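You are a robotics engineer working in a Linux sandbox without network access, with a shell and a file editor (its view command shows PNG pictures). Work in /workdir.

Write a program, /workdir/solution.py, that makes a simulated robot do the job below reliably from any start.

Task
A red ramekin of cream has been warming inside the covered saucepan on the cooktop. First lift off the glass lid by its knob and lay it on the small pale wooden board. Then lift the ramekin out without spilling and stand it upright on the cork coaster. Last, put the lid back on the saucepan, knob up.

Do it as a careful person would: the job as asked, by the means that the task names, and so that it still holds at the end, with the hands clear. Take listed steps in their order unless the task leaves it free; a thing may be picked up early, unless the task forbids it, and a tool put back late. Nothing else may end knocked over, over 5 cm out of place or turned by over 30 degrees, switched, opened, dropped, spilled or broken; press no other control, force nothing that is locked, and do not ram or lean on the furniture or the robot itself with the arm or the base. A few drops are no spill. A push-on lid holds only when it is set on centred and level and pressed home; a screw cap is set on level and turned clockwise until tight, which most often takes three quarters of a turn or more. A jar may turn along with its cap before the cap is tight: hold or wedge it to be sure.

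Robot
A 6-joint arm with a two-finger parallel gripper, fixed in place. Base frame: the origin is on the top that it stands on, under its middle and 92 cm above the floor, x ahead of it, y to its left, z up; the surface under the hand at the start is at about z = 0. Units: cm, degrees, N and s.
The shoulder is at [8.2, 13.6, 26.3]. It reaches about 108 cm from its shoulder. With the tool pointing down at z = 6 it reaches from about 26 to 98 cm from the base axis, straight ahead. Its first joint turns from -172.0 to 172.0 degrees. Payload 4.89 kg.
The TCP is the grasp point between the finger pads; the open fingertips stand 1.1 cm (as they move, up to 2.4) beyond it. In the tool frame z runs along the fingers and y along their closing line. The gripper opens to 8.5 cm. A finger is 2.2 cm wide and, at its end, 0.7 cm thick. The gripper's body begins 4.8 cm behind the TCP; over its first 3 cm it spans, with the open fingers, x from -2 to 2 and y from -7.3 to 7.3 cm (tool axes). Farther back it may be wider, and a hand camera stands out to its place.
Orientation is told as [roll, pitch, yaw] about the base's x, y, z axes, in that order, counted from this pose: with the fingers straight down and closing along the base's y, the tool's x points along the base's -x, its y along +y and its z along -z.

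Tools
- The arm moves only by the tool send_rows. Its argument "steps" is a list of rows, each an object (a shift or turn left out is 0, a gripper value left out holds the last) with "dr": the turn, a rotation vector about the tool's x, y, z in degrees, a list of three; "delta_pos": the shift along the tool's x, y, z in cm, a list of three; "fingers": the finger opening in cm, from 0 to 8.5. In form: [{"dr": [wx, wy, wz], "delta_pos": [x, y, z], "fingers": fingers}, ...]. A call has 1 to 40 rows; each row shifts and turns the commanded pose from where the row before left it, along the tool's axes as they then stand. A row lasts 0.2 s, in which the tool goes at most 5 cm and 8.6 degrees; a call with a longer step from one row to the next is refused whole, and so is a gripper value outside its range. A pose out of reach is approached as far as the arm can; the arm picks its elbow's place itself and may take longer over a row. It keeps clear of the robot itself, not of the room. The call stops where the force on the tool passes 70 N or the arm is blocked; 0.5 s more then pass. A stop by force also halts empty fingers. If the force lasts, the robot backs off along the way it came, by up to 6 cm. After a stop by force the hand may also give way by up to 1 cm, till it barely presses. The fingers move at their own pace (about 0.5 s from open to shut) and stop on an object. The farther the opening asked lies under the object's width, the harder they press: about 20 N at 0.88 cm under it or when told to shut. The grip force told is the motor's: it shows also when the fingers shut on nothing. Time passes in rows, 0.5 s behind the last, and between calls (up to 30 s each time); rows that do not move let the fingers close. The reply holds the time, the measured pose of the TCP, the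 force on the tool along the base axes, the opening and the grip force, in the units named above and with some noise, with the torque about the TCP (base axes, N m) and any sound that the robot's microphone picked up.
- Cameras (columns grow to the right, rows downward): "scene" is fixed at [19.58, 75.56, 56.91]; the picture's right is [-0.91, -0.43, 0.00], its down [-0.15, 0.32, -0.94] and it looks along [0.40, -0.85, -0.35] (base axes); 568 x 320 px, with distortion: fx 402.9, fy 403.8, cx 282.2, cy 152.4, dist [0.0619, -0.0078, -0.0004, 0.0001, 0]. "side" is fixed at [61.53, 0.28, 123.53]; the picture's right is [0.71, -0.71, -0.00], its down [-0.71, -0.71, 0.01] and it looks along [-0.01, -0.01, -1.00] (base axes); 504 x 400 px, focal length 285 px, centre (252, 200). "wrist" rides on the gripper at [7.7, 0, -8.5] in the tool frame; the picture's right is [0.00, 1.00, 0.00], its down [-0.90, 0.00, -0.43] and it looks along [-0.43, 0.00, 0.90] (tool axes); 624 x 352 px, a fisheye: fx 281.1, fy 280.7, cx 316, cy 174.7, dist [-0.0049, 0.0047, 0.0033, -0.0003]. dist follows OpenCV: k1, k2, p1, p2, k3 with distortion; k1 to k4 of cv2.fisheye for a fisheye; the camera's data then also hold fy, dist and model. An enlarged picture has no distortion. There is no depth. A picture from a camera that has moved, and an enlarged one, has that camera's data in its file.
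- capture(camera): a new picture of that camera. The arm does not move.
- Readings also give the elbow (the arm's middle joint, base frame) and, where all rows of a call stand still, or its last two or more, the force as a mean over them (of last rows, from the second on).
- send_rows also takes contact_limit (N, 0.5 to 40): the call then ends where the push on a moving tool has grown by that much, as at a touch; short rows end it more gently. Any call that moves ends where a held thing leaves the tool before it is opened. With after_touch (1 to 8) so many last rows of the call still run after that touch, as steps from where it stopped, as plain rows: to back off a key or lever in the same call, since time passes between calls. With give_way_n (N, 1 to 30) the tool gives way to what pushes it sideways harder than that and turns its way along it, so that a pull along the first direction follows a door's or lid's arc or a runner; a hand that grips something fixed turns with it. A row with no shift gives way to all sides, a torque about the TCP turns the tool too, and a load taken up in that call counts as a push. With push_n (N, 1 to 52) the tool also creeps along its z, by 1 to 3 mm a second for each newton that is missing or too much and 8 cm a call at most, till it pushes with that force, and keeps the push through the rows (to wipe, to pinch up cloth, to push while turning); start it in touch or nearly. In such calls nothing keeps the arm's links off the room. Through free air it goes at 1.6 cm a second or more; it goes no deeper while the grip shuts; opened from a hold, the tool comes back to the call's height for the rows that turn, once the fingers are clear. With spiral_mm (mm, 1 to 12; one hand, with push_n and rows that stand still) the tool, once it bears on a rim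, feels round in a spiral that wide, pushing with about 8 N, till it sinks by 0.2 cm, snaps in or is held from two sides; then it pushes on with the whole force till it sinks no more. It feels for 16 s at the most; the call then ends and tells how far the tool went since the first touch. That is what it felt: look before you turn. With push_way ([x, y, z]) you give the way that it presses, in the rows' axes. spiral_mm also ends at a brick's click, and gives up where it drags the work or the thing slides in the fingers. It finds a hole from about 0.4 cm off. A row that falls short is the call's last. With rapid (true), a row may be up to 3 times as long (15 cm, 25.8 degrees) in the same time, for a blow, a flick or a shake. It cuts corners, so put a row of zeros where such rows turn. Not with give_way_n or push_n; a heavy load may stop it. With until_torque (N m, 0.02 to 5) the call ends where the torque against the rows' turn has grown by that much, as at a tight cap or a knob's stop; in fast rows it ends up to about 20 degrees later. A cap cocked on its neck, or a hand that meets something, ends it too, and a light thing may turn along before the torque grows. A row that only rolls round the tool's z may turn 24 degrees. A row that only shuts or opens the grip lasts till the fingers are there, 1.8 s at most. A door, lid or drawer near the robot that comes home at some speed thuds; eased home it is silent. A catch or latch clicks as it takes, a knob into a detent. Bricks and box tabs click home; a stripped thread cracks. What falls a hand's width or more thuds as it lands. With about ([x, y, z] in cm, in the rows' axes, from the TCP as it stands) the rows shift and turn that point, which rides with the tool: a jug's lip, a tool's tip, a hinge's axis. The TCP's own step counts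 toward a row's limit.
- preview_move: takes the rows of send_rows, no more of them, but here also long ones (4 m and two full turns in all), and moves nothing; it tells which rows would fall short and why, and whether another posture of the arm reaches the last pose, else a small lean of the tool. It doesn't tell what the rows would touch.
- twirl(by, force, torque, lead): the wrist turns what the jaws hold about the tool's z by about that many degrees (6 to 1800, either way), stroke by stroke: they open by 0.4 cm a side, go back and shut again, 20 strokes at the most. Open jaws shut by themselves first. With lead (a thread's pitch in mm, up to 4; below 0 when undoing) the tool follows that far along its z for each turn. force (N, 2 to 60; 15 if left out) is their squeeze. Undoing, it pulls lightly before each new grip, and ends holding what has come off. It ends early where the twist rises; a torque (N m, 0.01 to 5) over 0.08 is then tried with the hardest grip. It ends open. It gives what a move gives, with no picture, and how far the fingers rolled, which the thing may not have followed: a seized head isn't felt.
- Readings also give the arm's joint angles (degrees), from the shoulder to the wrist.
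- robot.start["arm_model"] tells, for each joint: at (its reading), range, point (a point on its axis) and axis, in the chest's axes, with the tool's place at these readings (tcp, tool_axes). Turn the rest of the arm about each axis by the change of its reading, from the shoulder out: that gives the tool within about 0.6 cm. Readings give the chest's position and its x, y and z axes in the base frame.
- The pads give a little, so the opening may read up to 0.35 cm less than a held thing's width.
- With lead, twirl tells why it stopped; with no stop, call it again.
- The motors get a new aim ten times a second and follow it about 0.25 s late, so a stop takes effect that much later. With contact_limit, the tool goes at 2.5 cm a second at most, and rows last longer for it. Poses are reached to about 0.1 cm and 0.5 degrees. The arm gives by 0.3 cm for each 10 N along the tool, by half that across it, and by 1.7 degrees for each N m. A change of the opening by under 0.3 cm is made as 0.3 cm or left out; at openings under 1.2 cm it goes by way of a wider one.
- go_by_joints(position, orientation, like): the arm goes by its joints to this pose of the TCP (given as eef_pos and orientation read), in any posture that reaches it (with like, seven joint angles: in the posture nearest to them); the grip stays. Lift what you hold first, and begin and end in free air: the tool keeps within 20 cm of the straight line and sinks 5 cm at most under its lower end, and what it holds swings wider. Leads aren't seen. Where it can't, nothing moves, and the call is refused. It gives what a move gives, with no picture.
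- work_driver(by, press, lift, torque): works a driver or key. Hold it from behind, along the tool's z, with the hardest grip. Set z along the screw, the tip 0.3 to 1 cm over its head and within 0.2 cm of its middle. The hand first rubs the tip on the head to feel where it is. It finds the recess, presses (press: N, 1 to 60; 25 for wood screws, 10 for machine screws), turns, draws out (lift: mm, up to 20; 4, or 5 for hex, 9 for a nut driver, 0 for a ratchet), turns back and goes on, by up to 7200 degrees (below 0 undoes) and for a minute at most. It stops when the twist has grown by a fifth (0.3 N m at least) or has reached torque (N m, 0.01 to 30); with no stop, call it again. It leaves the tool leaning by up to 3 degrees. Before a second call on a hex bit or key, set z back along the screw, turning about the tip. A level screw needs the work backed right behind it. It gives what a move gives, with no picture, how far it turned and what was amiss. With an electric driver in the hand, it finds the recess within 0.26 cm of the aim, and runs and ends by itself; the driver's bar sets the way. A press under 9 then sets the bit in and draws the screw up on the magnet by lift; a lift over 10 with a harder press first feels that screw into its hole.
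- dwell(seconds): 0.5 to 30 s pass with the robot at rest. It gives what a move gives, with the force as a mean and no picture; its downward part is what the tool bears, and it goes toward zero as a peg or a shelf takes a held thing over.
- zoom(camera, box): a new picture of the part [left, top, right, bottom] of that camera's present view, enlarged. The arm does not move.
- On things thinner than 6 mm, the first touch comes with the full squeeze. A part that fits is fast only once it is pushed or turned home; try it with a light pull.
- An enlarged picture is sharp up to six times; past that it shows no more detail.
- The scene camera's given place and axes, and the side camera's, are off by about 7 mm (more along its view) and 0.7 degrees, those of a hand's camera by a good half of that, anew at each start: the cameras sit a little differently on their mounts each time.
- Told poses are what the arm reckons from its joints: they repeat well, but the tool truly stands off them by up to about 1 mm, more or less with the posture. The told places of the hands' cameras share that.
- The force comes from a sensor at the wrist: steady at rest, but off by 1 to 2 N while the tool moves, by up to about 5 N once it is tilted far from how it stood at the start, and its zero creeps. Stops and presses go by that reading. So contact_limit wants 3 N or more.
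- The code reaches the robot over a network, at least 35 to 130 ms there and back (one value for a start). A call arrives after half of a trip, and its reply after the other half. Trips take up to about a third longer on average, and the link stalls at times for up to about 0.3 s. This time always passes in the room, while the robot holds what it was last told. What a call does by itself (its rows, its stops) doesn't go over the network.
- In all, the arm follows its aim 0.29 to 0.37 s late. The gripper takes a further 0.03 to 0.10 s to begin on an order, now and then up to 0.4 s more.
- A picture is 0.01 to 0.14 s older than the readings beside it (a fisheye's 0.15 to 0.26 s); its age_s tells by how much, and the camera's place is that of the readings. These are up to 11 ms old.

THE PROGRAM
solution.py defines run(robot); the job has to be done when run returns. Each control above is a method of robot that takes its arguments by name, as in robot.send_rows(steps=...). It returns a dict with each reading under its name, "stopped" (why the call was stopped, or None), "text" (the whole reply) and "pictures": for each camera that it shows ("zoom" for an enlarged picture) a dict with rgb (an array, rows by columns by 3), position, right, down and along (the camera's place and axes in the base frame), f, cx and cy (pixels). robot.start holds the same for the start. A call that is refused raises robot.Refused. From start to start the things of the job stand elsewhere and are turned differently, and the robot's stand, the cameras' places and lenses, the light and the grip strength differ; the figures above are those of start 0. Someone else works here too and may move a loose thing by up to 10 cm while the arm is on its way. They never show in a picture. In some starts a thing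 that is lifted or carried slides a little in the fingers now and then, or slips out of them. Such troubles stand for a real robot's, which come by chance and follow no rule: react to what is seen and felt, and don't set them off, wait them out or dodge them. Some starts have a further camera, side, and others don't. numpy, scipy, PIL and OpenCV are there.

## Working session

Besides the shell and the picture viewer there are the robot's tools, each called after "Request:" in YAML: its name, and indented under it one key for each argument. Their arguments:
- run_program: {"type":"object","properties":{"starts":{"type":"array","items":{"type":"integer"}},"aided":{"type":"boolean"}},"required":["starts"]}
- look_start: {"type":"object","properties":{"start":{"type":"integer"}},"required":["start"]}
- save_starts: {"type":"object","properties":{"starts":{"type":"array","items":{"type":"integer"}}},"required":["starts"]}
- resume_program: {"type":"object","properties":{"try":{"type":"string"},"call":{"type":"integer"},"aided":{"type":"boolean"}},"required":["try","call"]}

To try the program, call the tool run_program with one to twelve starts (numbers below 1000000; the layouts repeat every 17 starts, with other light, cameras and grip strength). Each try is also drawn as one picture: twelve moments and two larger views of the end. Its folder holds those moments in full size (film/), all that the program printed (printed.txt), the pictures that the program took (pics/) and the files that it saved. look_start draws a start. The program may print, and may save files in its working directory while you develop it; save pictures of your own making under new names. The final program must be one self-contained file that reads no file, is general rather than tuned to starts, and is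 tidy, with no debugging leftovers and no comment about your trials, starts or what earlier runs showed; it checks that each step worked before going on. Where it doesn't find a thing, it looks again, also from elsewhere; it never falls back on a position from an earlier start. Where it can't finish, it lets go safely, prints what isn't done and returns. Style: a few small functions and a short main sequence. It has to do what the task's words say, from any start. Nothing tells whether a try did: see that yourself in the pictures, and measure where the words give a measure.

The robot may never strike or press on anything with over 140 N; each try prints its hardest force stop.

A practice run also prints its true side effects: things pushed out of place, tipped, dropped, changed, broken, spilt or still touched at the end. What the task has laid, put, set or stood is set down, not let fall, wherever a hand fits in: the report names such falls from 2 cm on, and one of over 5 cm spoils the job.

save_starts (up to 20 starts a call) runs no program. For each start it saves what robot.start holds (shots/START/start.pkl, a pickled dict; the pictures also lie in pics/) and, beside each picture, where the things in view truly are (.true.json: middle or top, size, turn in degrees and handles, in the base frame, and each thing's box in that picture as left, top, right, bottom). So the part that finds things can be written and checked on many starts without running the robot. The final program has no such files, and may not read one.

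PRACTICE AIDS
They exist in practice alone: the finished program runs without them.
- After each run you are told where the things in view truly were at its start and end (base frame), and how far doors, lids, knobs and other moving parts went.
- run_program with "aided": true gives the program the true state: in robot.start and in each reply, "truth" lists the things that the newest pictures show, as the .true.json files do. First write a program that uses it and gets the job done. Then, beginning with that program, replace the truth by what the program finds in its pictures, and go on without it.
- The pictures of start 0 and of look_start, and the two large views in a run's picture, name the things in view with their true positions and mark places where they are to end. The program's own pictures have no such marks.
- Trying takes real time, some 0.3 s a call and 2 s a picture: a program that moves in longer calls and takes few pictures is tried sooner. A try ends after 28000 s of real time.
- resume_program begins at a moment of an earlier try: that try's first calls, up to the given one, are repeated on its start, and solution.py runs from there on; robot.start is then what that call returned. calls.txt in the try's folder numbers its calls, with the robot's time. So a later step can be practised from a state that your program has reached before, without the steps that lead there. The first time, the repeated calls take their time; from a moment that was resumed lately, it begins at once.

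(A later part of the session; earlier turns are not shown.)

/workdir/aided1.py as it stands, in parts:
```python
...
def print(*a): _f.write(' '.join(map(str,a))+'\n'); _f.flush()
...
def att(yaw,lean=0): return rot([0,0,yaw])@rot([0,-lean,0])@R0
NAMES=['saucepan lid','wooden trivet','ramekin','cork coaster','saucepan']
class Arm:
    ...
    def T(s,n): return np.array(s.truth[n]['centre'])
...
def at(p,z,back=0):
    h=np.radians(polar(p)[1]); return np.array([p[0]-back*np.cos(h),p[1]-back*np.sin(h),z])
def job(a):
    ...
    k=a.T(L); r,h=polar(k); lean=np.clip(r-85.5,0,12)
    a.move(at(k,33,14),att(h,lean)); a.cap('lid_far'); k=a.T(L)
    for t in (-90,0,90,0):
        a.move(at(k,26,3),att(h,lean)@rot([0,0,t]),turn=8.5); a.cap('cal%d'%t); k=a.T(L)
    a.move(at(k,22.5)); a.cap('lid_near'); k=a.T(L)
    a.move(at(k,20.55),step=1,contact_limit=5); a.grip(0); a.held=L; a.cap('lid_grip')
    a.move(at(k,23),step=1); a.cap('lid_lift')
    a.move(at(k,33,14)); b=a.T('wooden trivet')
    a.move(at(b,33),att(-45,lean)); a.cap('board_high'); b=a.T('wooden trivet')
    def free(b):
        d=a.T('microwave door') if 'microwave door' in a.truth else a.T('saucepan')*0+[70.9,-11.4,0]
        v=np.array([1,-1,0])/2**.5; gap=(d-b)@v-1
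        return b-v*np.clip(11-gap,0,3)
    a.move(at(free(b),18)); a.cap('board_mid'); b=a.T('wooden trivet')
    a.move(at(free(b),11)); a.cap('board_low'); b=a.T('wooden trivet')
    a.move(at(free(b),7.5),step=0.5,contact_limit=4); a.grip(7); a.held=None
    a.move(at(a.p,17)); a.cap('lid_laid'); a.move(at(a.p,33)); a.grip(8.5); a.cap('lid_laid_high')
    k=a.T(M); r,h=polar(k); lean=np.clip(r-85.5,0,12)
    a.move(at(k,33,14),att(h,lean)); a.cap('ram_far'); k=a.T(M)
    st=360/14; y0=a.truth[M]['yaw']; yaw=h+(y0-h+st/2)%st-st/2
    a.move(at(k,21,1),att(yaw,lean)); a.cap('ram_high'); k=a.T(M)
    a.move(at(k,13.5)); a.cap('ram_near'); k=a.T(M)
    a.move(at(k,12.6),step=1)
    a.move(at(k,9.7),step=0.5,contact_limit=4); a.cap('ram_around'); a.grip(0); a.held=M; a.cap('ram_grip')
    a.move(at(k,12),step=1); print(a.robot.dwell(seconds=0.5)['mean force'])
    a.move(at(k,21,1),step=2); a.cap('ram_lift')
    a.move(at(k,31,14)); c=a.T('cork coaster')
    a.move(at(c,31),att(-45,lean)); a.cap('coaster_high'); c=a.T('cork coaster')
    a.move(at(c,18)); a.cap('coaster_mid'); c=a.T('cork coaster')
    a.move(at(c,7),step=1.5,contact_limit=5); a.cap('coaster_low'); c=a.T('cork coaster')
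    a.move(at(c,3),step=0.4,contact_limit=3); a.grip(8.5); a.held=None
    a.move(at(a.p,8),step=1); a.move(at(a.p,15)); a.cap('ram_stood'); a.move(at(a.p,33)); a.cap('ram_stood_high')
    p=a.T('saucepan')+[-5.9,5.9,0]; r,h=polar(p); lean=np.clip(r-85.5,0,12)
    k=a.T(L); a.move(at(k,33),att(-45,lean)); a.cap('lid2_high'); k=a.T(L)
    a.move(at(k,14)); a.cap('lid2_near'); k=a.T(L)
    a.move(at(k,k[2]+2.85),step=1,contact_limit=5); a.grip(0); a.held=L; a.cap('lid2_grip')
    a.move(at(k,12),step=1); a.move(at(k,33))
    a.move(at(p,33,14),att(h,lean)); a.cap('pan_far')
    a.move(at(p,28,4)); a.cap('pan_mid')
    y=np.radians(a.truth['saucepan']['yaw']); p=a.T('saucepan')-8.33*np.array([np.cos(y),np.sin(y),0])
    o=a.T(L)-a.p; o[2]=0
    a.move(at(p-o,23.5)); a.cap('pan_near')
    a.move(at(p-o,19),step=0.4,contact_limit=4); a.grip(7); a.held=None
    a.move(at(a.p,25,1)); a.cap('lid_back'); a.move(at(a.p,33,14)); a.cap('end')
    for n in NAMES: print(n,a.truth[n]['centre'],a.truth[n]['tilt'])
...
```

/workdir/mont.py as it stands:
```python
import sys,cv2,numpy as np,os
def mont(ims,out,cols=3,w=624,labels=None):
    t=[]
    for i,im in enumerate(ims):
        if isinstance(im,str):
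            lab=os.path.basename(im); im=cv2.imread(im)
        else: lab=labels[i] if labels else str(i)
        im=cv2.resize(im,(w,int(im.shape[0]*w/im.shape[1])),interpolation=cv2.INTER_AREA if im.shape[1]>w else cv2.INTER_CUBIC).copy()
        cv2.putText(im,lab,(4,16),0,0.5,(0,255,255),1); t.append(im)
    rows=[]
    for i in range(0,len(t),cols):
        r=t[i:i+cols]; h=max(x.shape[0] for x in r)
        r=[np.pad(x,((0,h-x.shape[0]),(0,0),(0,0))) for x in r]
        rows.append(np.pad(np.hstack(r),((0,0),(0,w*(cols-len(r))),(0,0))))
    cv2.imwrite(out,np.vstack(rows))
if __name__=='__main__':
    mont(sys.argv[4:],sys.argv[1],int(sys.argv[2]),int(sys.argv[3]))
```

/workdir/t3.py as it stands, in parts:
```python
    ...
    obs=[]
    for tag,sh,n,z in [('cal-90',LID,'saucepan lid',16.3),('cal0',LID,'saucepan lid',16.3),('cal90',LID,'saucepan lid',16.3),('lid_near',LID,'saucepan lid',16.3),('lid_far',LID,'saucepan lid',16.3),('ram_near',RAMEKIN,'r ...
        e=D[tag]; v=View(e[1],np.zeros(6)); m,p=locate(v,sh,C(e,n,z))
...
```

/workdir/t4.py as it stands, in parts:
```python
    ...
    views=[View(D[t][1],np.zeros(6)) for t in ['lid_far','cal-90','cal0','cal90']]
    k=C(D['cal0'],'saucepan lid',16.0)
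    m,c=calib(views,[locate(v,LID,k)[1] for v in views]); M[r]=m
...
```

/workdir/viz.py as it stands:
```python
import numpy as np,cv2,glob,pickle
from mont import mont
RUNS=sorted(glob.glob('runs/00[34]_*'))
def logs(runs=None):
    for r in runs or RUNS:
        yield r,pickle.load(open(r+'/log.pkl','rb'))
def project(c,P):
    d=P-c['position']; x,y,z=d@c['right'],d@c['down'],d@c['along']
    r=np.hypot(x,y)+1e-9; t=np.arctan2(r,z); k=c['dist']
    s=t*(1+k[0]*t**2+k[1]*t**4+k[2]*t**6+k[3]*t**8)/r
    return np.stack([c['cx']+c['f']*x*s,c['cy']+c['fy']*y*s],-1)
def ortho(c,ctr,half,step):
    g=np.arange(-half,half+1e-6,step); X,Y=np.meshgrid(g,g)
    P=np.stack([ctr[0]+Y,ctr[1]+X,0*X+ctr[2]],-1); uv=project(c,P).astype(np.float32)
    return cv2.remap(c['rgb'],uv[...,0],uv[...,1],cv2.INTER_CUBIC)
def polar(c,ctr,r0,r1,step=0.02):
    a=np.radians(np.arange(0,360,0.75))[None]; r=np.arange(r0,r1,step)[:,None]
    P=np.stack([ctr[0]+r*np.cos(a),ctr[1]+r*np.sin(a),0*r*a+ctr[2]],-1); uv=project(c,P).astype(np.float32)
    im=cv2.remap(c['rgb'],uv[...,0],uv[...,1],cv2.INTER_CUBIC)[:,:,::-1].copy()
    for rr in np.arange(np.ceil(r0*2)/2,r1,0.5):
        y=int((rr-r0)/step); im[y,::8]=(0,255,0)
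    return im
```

View /workdir/a.png

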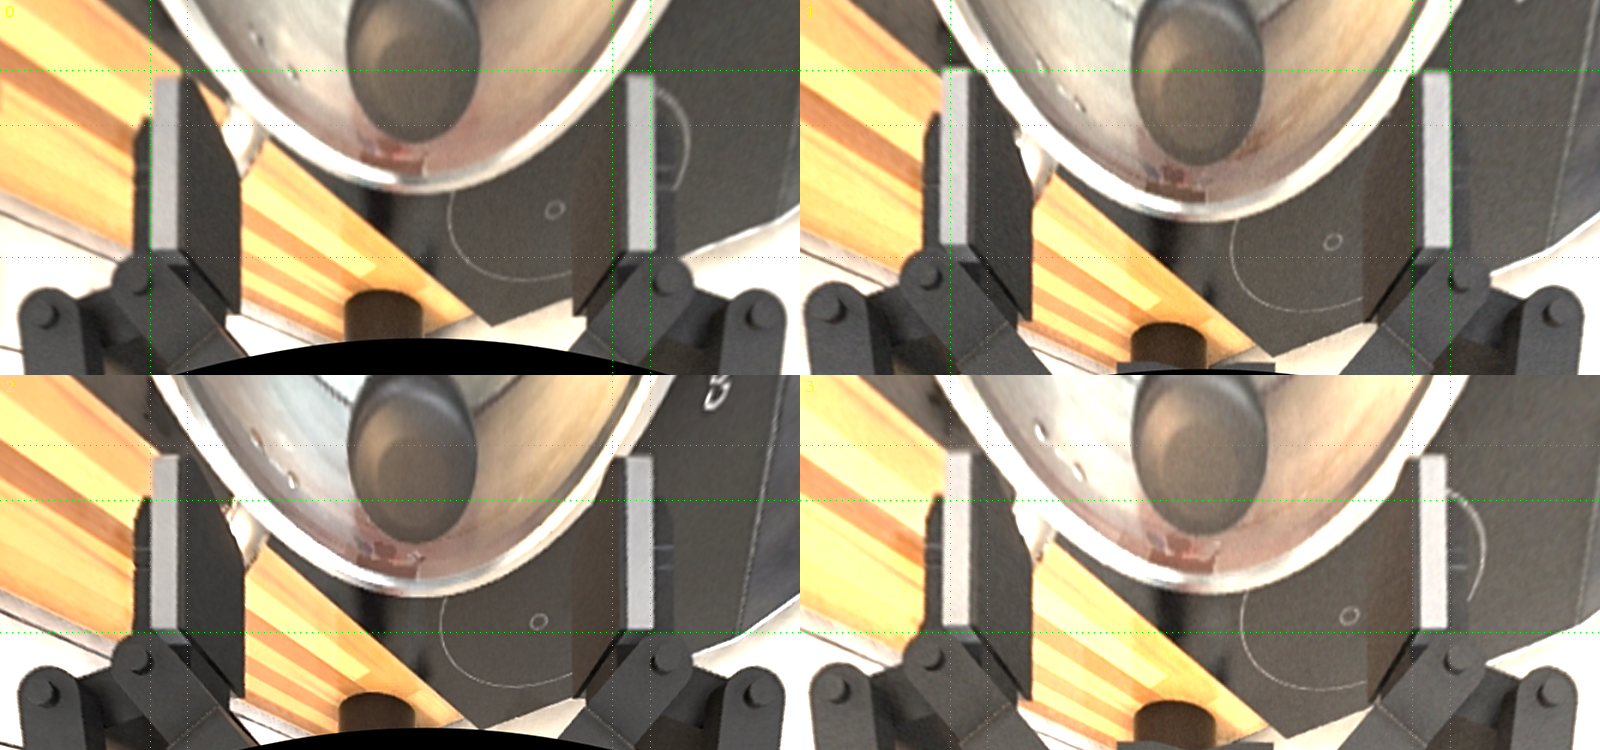

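```bash
cd /workdir; cat > vis.py <<'E'
from collections import namedtuple

import cv2
import numpy as np
from scipy.optimize import least_squares
from scipy.signal import fftconvolve
from scipy.spatial.transform import Rotation

UP = np.array([0.0, 0.0, 1.0])
LEVEL = np.eye(3)
Shape = namedtuple('Shape', 'name points normals edges turns')
Pose = namedtuple('Pose', 'centre axes score')


def rot(vector):
    return Rotation.from_rotvec(vector, degrees=True).as_matrix()


def circle(name, radius, edges=(0.0,)):
    angle = np.linspace(0, 2 * np.pi, 168, endpoint=False)
    normals = np.stack([np.cos(angle), np.sin(angle), 0 * angle], 1)
    return Shape(name, radius * normals, normals, edges, [0])


def rectangles(name, length, width, middles, corner, turns):
    points, normals = [], []
    for turn, out, side in ((0, length, width), (90, width, length), (180, length, width), (270, width, length)):
        axes = rot(turn * UP)
        for along in np.linspace(corner - side / 2, side / 2 - corner, int(3 * side) + 6):
            points += [axes @ [out / 2, along, 0] + [0, middle, 0] for middle in middles]
            normals += [axes[:, 0]] * len(middles)
    return Shape(name, np.array(points), np.array(normals), (0.0,), turns)


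LID = circle('lid', 8.62, (-0.38, 0.38))
KNOB = circle('knob', 2.0)
PAN = circle('saucepan', 8.9)
RAMEKIN = circle('ramekin', 3.91, (-0.17, 0.17))
COASTER = circle('coaster', 4.6)
BOARD = rectangles('board', 19.8, 11.8, [0], 1.0, range(0, 180, 4))
PADS = rectangles('finger pads', 3.5, 0.55, [-4.73, 4.73], 0.15, [0])
PADS_IN_TOOL = Pose(np.array([1.1, 0.0, -0.72]), rot([0, 90, 0]), 1)


class View:
    def __init__(self, picture, tcp, axes, mount=None):
        self.lens, self.tcp, self.axes, self.mount = picture, tcp, axes, mount or PADS_IN_TOOL
        self.image = cv2.GaussianBlur(np.log(picture['rgb'].astype(np.float32) + 20), (0, 0), 0.8)

    def pixels(self, points):
        lens = self.lens
        local = ((points - self.tcp) @ self.axes - PADS_IN_TOOL.centre) @ PADS_IN_TOOL.axes
        points = (local @ self.mount.axes.T + self.mount.centre) @ self.axes.T + self.tcp
        local = (points - lens['position']) @ np.array([lens['right'], lens['down'], lens['along']]).T
        across = np.linalg.norm(local[..., :2], axis=-1, keepdims=True) + 1e-9
        angle = np.arctan2(across, local[..., 2:])
        angle = angle * np.polyval([*lens['dist'][::-1], 1], angle ** 2)
        return local[..., :2] / across * angle * [lens['f'], lens['fy']] + [lens['cx'], lens['cy']]

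    def colours(self, points):
        return cv2.remap(self.image, self.pixels(points).astype(np.float32), None, cv2.INTER_LINEAR,
                         borderMode=cv2.BORDER_REPLICATE)


def grid(centre, axes, cells, step):
    ticks = np.arange(-cells, cells + 1) * step
    return centre + ticks[:, None, None] * axes[:, 0] + ticks[None, :, None] * axes[:, 1]


def match(view, shape, centre, plane, reach, step=0.2, floor=0.02, avoid=None):
    size = int(np.linalg.norm(shape.points, axis=1).max() / step) + 4
    places = grid(centre, plane, int(reach / step) + size, step)
    dx, dy = np.gradient(cv2.GaussianBlur(view.colours(places), (0, 0), 0.8), axis=(0, 1))
    field = ((dx + 1j * dy) ** 2).sum(-1)
    field /= np.abs(field) + floor ** 2
    best = Pose(centre, plane, -1)
    for turn in shape.turns:
        axes = rot(turn * UP)
        normals = shape.normals @ axes.T
        kernel = np.zeros((2 * size + 1, 2 * size + 1), complex)
        for edge in shape.edges:
            cells = size - np.round((shape.points @ axes.T + edge * normals) / step).astype(int)
            np.add.at(kernel, (cells[:, 0], cells[:, 1]), (normals[:, 0] - 1j * normals[:, 1]) ** 2)
        scores = fftconvolve(field, kernel, 'valid').real / len(normals) / len(shape.edges)
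        if avoid is not None: scores[np.linalg.norm((places[size:-size,size:-size]-avoid)[...,:2],axis=-1)<3]=-1
        i, j = np.unravel_index(scores.argmax(), scores.shape)
        if scores[i, j] > best.score:
            best = Pose(places[i + size, j + size], plane @ axes, scores[i, j])
    return best


def outline(shape, pose):
    return pose.centre + shape.points @ pose.axes.T


def trace(view, shape, pose, reach):
    points, normals = outline(shape, pose), shape.normals @ pose.axes.T
    shifts = np.arange(-reach, reach + 0.01, 0.02)

    def colours(offset):
        return view.colours(points[:, None] + (shifts + offset)[:, None] * normals[:, None])

    contrast = np.prod([np.linalg.norm(colours(edge + 0.06) - colours(edge - 0.06), axis=-1)
                        for edge in shape.edges], 0)
    found = points + shifts[contrast.argmax(1), None] * normals
    pixels = view.pixels(found)
    tangent = view.pixels(found + 0.01 * np.cross(pose.axes[:, 2], normals)) - pixels
    return pixels, tangent[:, ::-1] * [1, -1] / np.linalg.norm(tangent, axis=1, keepdims=True)


def refine(view, shape, guess, spread, reaches=(0.6, 0.35, 0.2, 0.2)):
    def changed(change):
        return Pose(guess.centre + (change * spread)[:3], rot((change * spread)[3:]) @ guess.axes, guess.score)

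    def misfit(change, pixels, across):
        return np.r_[((view.pixels(outline(shape, changed(change))) - pixels) * across).sum(1), change]

    change = np.zeros(6)
    for reach in reaches:
        traced = trace(view, shape, changed(change), reach)
        change = least_squares(misfit, change, args=traced, loss='cauchy', f_scale=3 * reach).x
    return changed(change)


def calibrate(view, turn=0.4):
    centre, plane = view.tcp + view.axes @ PADS_IN_TOOL.centre, view.axes @ PADS_IN_TOOL.axes
    rough = max((match(view, PADS, centre + depth * plane[:, 2], plane, 2.5, 0.08) for depth in np.arange(-1.2, 1.3, 0.15)),
                key=lambda pose: pose.score)
    pads = refine(view, PADS, rough, np.array([1, 1, 1, turn, turn, turn]), (0.2, 0.12, 0.12))
    return Pose((pads.centre - view.tcp) @ view.axes, view.axes.T @ pads.axes, pads.score)
E
cat > t6.py <<'E'
from vis import *
from viz import logs
import pickle,sys
np.set_printoptions(linewidth=220,suppress=True)
def C(e,n,z): c=e[4][n]['centre']; return np.array([c[0],c[1],z])
def V(e,m=None): return View(e[1],e[2],e[3],m)
FREE=np.array([2,2,2,10,10,0.])
if __name__=='__main__':
  M={}
  for turn in (0,0.4):
    A=[]
    for r,L in logs():
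        D={e[0]:e for e in L}
        ms=[calibrate(V(D[t]),turn) for t in ('survey','survey' if 'survey2' not in D else 'survey2','lid_far')]; m=ms[0]; M[r]=m
        out=[]
        for tag,sh,n,z in [('lid_far',LID,'saucepan lid',16.0),('lid_near',LID,'saucepan lid',16.0),('ram_high',RAMEKIN,'ramekin',10.9),('ram_near',RAMEKIN,'ramekin',10.9),('ram_grip',RAMEKIN,'ramekin',10.9)]:
            e=D[tag]; v=V(e,m); p=refine(v,sh,match(v,sh,C(e,n,z),LEVEL,3),FREE)
            out+=list(p.centre-C(e,n,z))+list(np.degrees(p.axes[:2,2]))
            if 'grip' in tag: out.append(round(float((e[3].T@(p.centre-e[2]))[1]),2))
        A.append(out)
        if turn: print(r[-7:],(m.centre-PADS_IN_TOOL.centre).round(2),np.ptp([x.centre for x in ms],axis=0).round(2),Rotation.from_matrix(m.axes@PADS_IN_TOOL.axes.T).as_rotvec(degrees=True).round(2),[round(x.score,2).item() for x in ms],out[-1])
    A=np.array(A); print(turn); print(np.c_[A.mean(0)[:25].reshape(5,5),A.std(0)[:25].reshape(5,5)].round(2),A[:,-1].mean(),A[:,-1].std())
  pickle.dump(M,open('mounts.pkl','wb'))
E
python3 t6.py
```

```text
0
[[-0.15 -0.03 -0.3   1.59  0.28  0.11  0.12  0.13  0.31  0.29]
 [-0.04 -0.04 -0.16  0.58 -0.45  0.06  0.06  0.07  0.53  0.33]
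 [-0.12 -0.02 -0.12  1.47 -0.09  0.07  0.07  0.09  0.45  0.4 ]
 [-0.06 -0.01 -0.19  0.2  -0.25  0.05  0.07  0.08  0.29  0.31]
 [-0.02  0.04 -0.21 -0.75  0.13  0.1   0.05  0.09  0.94  0.29]] 0.04133333333333334 0.04208985098043892
start14 [-0.27 -0.3  -0.43] [0.03 0.01 0.  ] [-0.08  0.46  0.23] [0.97, 0.97, 0.9] 0.03
_start5 [-0.03 -0.32 -0.24] [0.03 0.06 0.04] [0.03 0.18 0.27] [0.92, 0.92, 0.93] 0.09
_start6 [ 0.04 -0.04 -0.88] [0.03 0.05 0.03] [0.04 0.11 0.13] [0.96, 0.96, 0.94] -0.02
start17 [ 0.05 -0.28  0.  ] [0.06 0.03 0.01] [ 0.48 -0.3   0.51] [0.96, 0.95, 0.94] -0.02
start18 [ 0.02 -0.16 -0.17] [0.03 0.03 0.03] [-0.07 -0.09  0.29] [0.84, 0.92, 0.95] 0.08
start19 [ 0.19 -0.32  0.19] [0.01 0.04 0.05] [0.21 0.03 0.21] [0.97, 0.95, 0.93] 0.02
start20 [-0.14 -0.4  -0.32] [0.03 0.02 0.02] [ 0.1  -0.03  0.07] [0.97, 0.89, 0.94] 0.02
start21 [-0.6  -0.09  0.81] [0.03 0.02 0.03] [ 0.44  0.03 -0.07] [0.94, 0.9, 0.92] 0.03
start24 [ 0.17  0.13 -0.23] [0.03 0.04 0.02] [0.21 0.3  0.28] [0.91, 0.97, 0.95] 0.01
start25 [-0.59 -0.43  0.56] [0.05 0.03 0.05] [-0.23  0.77  0.19] [0.86, 0.9, 0.95] -0.0
start26 [-0.25  0.44 -0.7 ] [0.05 0.02 0.01] [0.13 0.36 0.12] [0.95, 0.9, 0.95] 0.05
start27 [ 0.11 -0.24 -0.76] [0.02 0.01 0.05] [0.3  0.62 0.62] [0.93, 0.95, 0.91] -0.01
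start28 [-0.21  0.5   0.27] [0.07 0.03 0.02] [0.   0.01 0.02] [0.95, 0.98, 0.94] 0.15
start29 [ 0.33  0.33 -0.36] [0.06 0.01 0.02] [-0.17  0.59  0.07] [0.94, 0.96, 0.93] 0.05
start30 [ 0.56  0.6  -0.36] [0.02 0.01 0.04] [-0.05 -0.08  0.76] [0.91, 0.95, 0.91] 0.01
0.4
[[-0.1   0.05 -0.24  1.41  0.11  0.09  0.1   0.12  0.28  0.22]
 [-0.01 -0.04 -0.15  0.4  -0.58  0.06  0.05  0.06  0.44  0.26]
 [-0.08 -0.01 -0.11  1.28 -0.16  0.06  0.06  0.08  0.33  0.33]
 [-0.04 -0.02 -0.18  0.   -0.4   0.05  0.06  0.07  0.28  0.25]
 [-0.02  0.03 -0.2  -0.97  0.02  0.1   0.05  0.09  0.95  0.29]] 0.03266666666666667 0.04449219656923622
```

```bash
cd /workdir; sed -i 's/np.array(\[1.1, 0.0, -0.72\])/np.array([1.1, 0.0, -0.88])/' vis.py; cat > t7.py <<'E'
from t6 import *
import time
M={r:calibrate(V(L[0]),0) for r,L in logs()}; pickle.dump(M,open('mounts.pkl','wb'))
LD='saucepan lid'
def ctr(e,n,D):
    if n=='P': return C(D['cal0'],LD,15.9)
    t=e[4][n]; z={LD:-1.7,'ramekin':2.1,'wooden trivet':1.3,'cork coaster':0.4}[n]
    return np.array(t['centre'])+z*UP
tests=[('survey',BOARD,'wooden trivet',40),('survey2',BOARD,'wooden trivet',40),('survey',COASTER,'cork coaster',40),('lid_laid_high',COASTER,'cork coaster',40),('survey2',LID,LD,40),('lid_far',LID,LD,14),
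('board_high',BOARD,'wooden trivet',14),('board_mid',BOARD,'wooden trivet',14),('board_low',BOARD,'wooden trivet',14),('lid_laid_high',BOARD,'wooden trivet',14),('lid_laid_high',LID,LD,14),('lid_laid',LID,LD,14),('lid2_near',LID,LD,14),
('ram_far',RAMEKIN,'ramekin',14),('ram_high',RAMEKIN,'ramekin',14),('ram_near',RAMEKIN,'ramekin',14),('ram_far',PAN,'P',14),('ram_high',PAN,'P',14),('coaster_high',COASTER,'cork coaster',14),('coaster_mid',COASTER,'cork coaster',14),('coaster_low',COASTER,'cork coaster',14),('ram_stood',RAMEKIN,'ramekin',14),('ram_stood_high',RAMEKIN,'ramekin',14),('pan_far',PAN,'P',14),('pan_mid',PAN,'P',14),('lid_back',LID,LD,14),('end',LID,LD,14)]
if __name__=='__main__':
 ALL=list(logs())
 for tag,sh,n,reach in tests:
    S=[];F=[];E=[];t0=time.time()
    for r,L in ALL:
        D={e[0]:e for e in L}
        if tag not in D: continue
        if ('stood' in tag and D[tag][4]['ramekin']['centre'][2]>5) or (tag in('lid_back','end','pan_mid','pan_far') and D[tag][4][LD]['centre'][2]<10): continue
        e=D[tag]; v=V(e,M[r]); c=ctr(e,n,D)
        m=match(v,sh,c,LEVEL,1.5); f=match(v,sh,c if reach<20 else np.r_[e[2][:2],c[2]],LEVEL,reach,avoid=c); p=refine(v,sh,m,np.array([2,2,0,0,0,10.*(sh is BOARD)]))
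        S.append(m.score);F.append(f.score);E.append(p.centre-c)
    E=np.array(E)
    print('%-15s %-8s true min %.2f med %.2f  false max %.2f med %.2f  margin %.2f'%(tag,sh.name,min(S),np.median(S),max(F),np.median(F),min(np.subtract(S,F))),'bias',E.mean(0)[:2].round(2),'max',np.abs(E).max(0)[:2].round(2),'%.1fs'%((time.time()-t0)/len(S)))
E
python3 t7.py
```

```text
survey          board    true min 0.94 med 0.96  false max 0.79 med 0.65  margin 0.18 bias [-0.74 -0.05] max [1.49 0.43] 3.8s
survey2         board    true min 0.57 med 0.69  false max 0.76 med 0.64  margin -0.19 bias [-0.2   0.39] max [0.66 1.77] 3.4s
survey          coaster  true min 0.57 med 0.79  false max 0.56 med 0.46  margin 0.06 bias [-0.29  0.03] max [0.64 0.41] 0.2s
lid_laid_high   coaster  true min 0.57 med 0.78  false max 0.76 med 0.59  margin -0.10 bias [-0.25  0.13] max [0.65 0.74] 0.2s
survey2         lid      true min 0.71 med 0.78  false max 0.43 med 0.40  margin 0.32 bias [-0.16 -0.01] max [0.53 0.4 ] 0.2s
lid_far         lid      true min 0.87 med 0.89  false max 0.48 med 0.39  margin 0.41 bias [-0.15 -0.02] max [0.45 0.27] 0.1s
board_high      board    true min 0.66 med 0.80  false max 0.64 med 0.55  margin 0.07 bias [-0.2   0.16] max [1.21 0.75] 1.2s
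board_mid       board    true min 0.51 med 0.66  false max 0.61 med 0.55  margin -0.01 bias [-0.16  0.19] max [1.25 1.25] 0.9s
board_low       board    true min 0.41 med 0.49  false max 0.70 med 0.60  margin -0.24 bias [-0.11 -0.15] max [1.75 1.69] 0.7s
lid_laid_high   board    true min 0.58 med 0.70  false max 0.70 med 0.57  margin 0.04 bias [-0.29  0.19] max [0.75 0.54] 0.6s
lid_laid_high   lid      true min 0.82 med 0.86  false max 0.54 med 0.47  margin 0.31 bias [-0.11  0.05] max [0.37 0.47] 0.1s
lid_laid        lid      true min 0.83 med 0.88  false max 0.53 med 0.45  margin 0.33 bias [-0.05  0.02] max [0.16 0.23] 0.1s
lid2_near       lid      true min 0.82 med 0.88  false max 0.55 med 0.46  margin 0.33 bias [-0.05  0.02] max [0.14 0.21] 0.1s
ram_far         ramekin  true min 0.83 med 0.87  false max 0.74 med 0.72  margin 0.11 bias [-0.16 -0.03] max [0.58 0.29] 0.1s
ram_high        ramekin  true min 0.84 med 0.87  false max 0.48 med 0.45  margin 0.37 bias [-0.1  -0.02] max [0.26 0.13] 0.1s
ram_near        ramekin  true min 0.79 med 0.85  false max 0.57 med 0.47  margin 0.25 bias [-0.08 -0.01] max [0.17 0.13] 0.1s
ram_far         saucepan true min 0.88 med 0.95  false max 0.49 med 0.45  margin 0.42 bias [-0.45 -0.06] max [0.74 0.26] 0.1s
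ram_high        saucepan true min 0.51 med 0.72  false max 0.42 med 0.38  margin 0.15 bias [-0.18 -0.04] max [1.03 0.61] 0.1s
coaster_high    coaster  true min 0.67 med 0.77  false max 0.52 med 0.40  margin 0.19 bias [-0.23  0.09] max [0.53 0.5 ] 0.1s
coaster_mid     coaster  true min 0.38 med 0.57  false max 0.57 med 0.49  margin -0.09 bias [-0.15  0.06] max [0.39 0.3 ] 0.1s
coaster_low     coaster  true min 0.39 med 0.53  false max 0.86 med 0.77  margin -0.46 bias [ 0.88 -0.96] max [1.88 2.22] 0.1s
ram_stood       ramekin  true min 0.80 med 0.85  false max 0.51 med 0.43  margin 0.32 bias [-0.04  0.09] max [0.21 0.28] 0.1s
ram_stood_high  ramekin  true min 0.80 med 0.86  false max 0.51 med 0.42  margin 0.37 bias [-0.15  0.18] max [0.75 0.65] 0.1s
pan_far         saucepan true min 0.38 med 0.48  false max 0.58 med 0.51  margin -0.19 bias [-0.48  0.52] max [1.05 1.81] 0.1s
pan_mid         saucepan true min 0.39 med 0.44  false max 0.52 med 0.45  margin -0.09 bias [-0.21 -0.01] max [0.33 0.15] 0.1s
lid_back        lid      true min 0.75 med 0.77  false max 0.47 med 0.38  margin 0.30 bias [-0.11 -0.02] max [0.22 0.13] 0.1s
end             lid      true min 0.87 med 0.89  false max 0.45 med 0.41  margin 0.41 bias [-0.17 -0.06] max [0.39 0.3 ] 0.1s
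```

```bash
cd /workdir; cat > t8.py <<'E'
from t7 import *
from viz import mont
ims=[];labs=[]
for r,L in logs():
    D={e[0]:e for e in L}; e=D['survey']; v=V(e,M[r])
    k=C(D['cal0'],LD,0); uv=lambda u,w,z: k+(u*np.array([1,1,0])+w*np.array([1,-1,0]))/2**.5+z*UP
    def col(p): 
        c=v.colours(grid(p,LEVEL,5,0.3)).reshape(-1,3).mean(0); return '%.1f %5.2f %5.2f'%(c[1],c[0]-c[1],c[1]-c[2])
    print(r[-7:],'board',col(ctr(e,'wooden trivet',D)),'|cork',col(ctr(e,'cork coaster',D)),'|pale',col(uv(-78,-14,0)),'|floor',col(uv(-30,-28,0)),'|fryer',col(uv(-85,9,8)),'|mw',col(uv(-35,8,12)))
    p=grid(np.array([55,-5,2.]),LEVEL,160,0.2); c=v.colours(p)
    ims.append(np.clip(np.exp(c)-20,0,255).astype(np.uint8)[:,:,::-1]); labs.append(r[-7:])
mont(ims[:10],'a.png',5,321,labs)
E
python3 t8.py
```

```text
start14 board 5.3  0.14  0.26 |cork 4.9  0.22  0.37 |pale 5.2  0.13  0.23 |floor 5.0  0.07  0.08 |fryer 5.3 -0.06  0.08 |mw 4.0  0.16  0.24
_start5 board 5.2  0.12  0.25 |cork 5.0  0.20  0.39 |pale 5.2  0.11  0.22 |floor 4.9  0.07  0.09 |fryer 5.3 -0.09  0.08 |mw 4.1  0.11  0.21
_start6 board 5.3  0.10  0.23 |cork 5.2  0.18  0.36 |pale 5.2  0.09  0.21 |floor 4.9 -0.01  0.01 |fryer 5.4 -0.11  0.05 |mw 4.1  0.09  0.19
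start17 board 5.3  0.14  0.26 |cork 5.1  0.22  0.40 |pale 5.2  0.13  0.23 |floor 5.0  0.09  0.10 |fryer 5.3 -0.06  0.08 |mw 4.0  0.20  0.29
start18 board 5.3  0.15  0.24 |cork 5.1  0.24  0.38 |pale 5.2  0.15  0.22 |floor 5.0  0.10  0.09 |fryer 5.3 -0.05  0.08 |mw 4.2  0.15  0.21
start19 board 5.3  0.15  0.22 |cork 5.1  0.23  0.35 |pale 5.2  0.14  0.19 |floor 5.0  0.10  0.06 |fryer 5.3 -0.06  0.05 |mw 4.1  0.17  0.22
start20 board 5.4  0.13  0.22 |cork 5.2  0.21  0.36 |pale 5.3  0.11  0.18 |floor 5.1  0.06  0.05 |fryer 5.4 -0.08  0.06 |mw 4.3  0.15  0.23
start21 board 5.3  0.13  0.25 |cork 5.1  0.22  0.37 |pale 5.2  0.12  0.20 |floor 5.0  0.08  0.07 |fryer 5.3 -0.07  0.06 |mw 4.1  0.14  0.22
start24 board 5.4  0.09  0.20 |cork 5.2  0.19  0.33 |pale 5.4  0.09  0.16 |floor 5.1  0.05  0.03 |fryer 5.5 -0.10  0.03 |mw 4.1  0.17  0.26
start25 board 5.4  0.14  0.25 |cork 5.2  0.23  0.38 |pale 5.3  0.14  0.22 |floor 5.1  0.10  0.09 |fryer 5.4 -0.06  0.08 |mw 4.2  0.17  0.24
start26 board 5.5  0.12  0.25 |cork 5.3  0.22  0.38 |pale 5.4  0.13  0.22 |floor 5.2  0.09  0.08 |fryer 5.5 -0.07  0.07 |mw 4.2  0.21  0.30
start27 board 5.3  0.13  0.20 |cork 5.1  0.21  0.33 |pale 5.2  0.12  0.17 |floor 5.0  0.07  0.03 |fryer 5.3 -0.08  0.03 |mw 4.0  0.17  0.22
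start28 board 5.3  0.15  0.23 |cork 5.0  0.23  0.35 |pale 5.2  0.14  0.21 |floor 4.9  0.10  0.07 |fryer 5.3 -0.05  0.06 |mw 4.0  0.21  0.27
start29 board 5.4  0.12  0.22 |cork 5.1  0.19  0.35 |pale 5.3  0.10  0.18 |floor 5.0  0.06  0.05 |fryer 5.4 -0.10  0.04 |mw 4.0  0.17  0.25
start30 board 5.4  0.10  0.19 |cork 5.0  0.17  0.32 |pale 5.2  0.09  0.15 |floor 5.0  0.04  0.02 |fryer 5.3 -0.10  0.02 |mw 4.1  0.14  0.22
```

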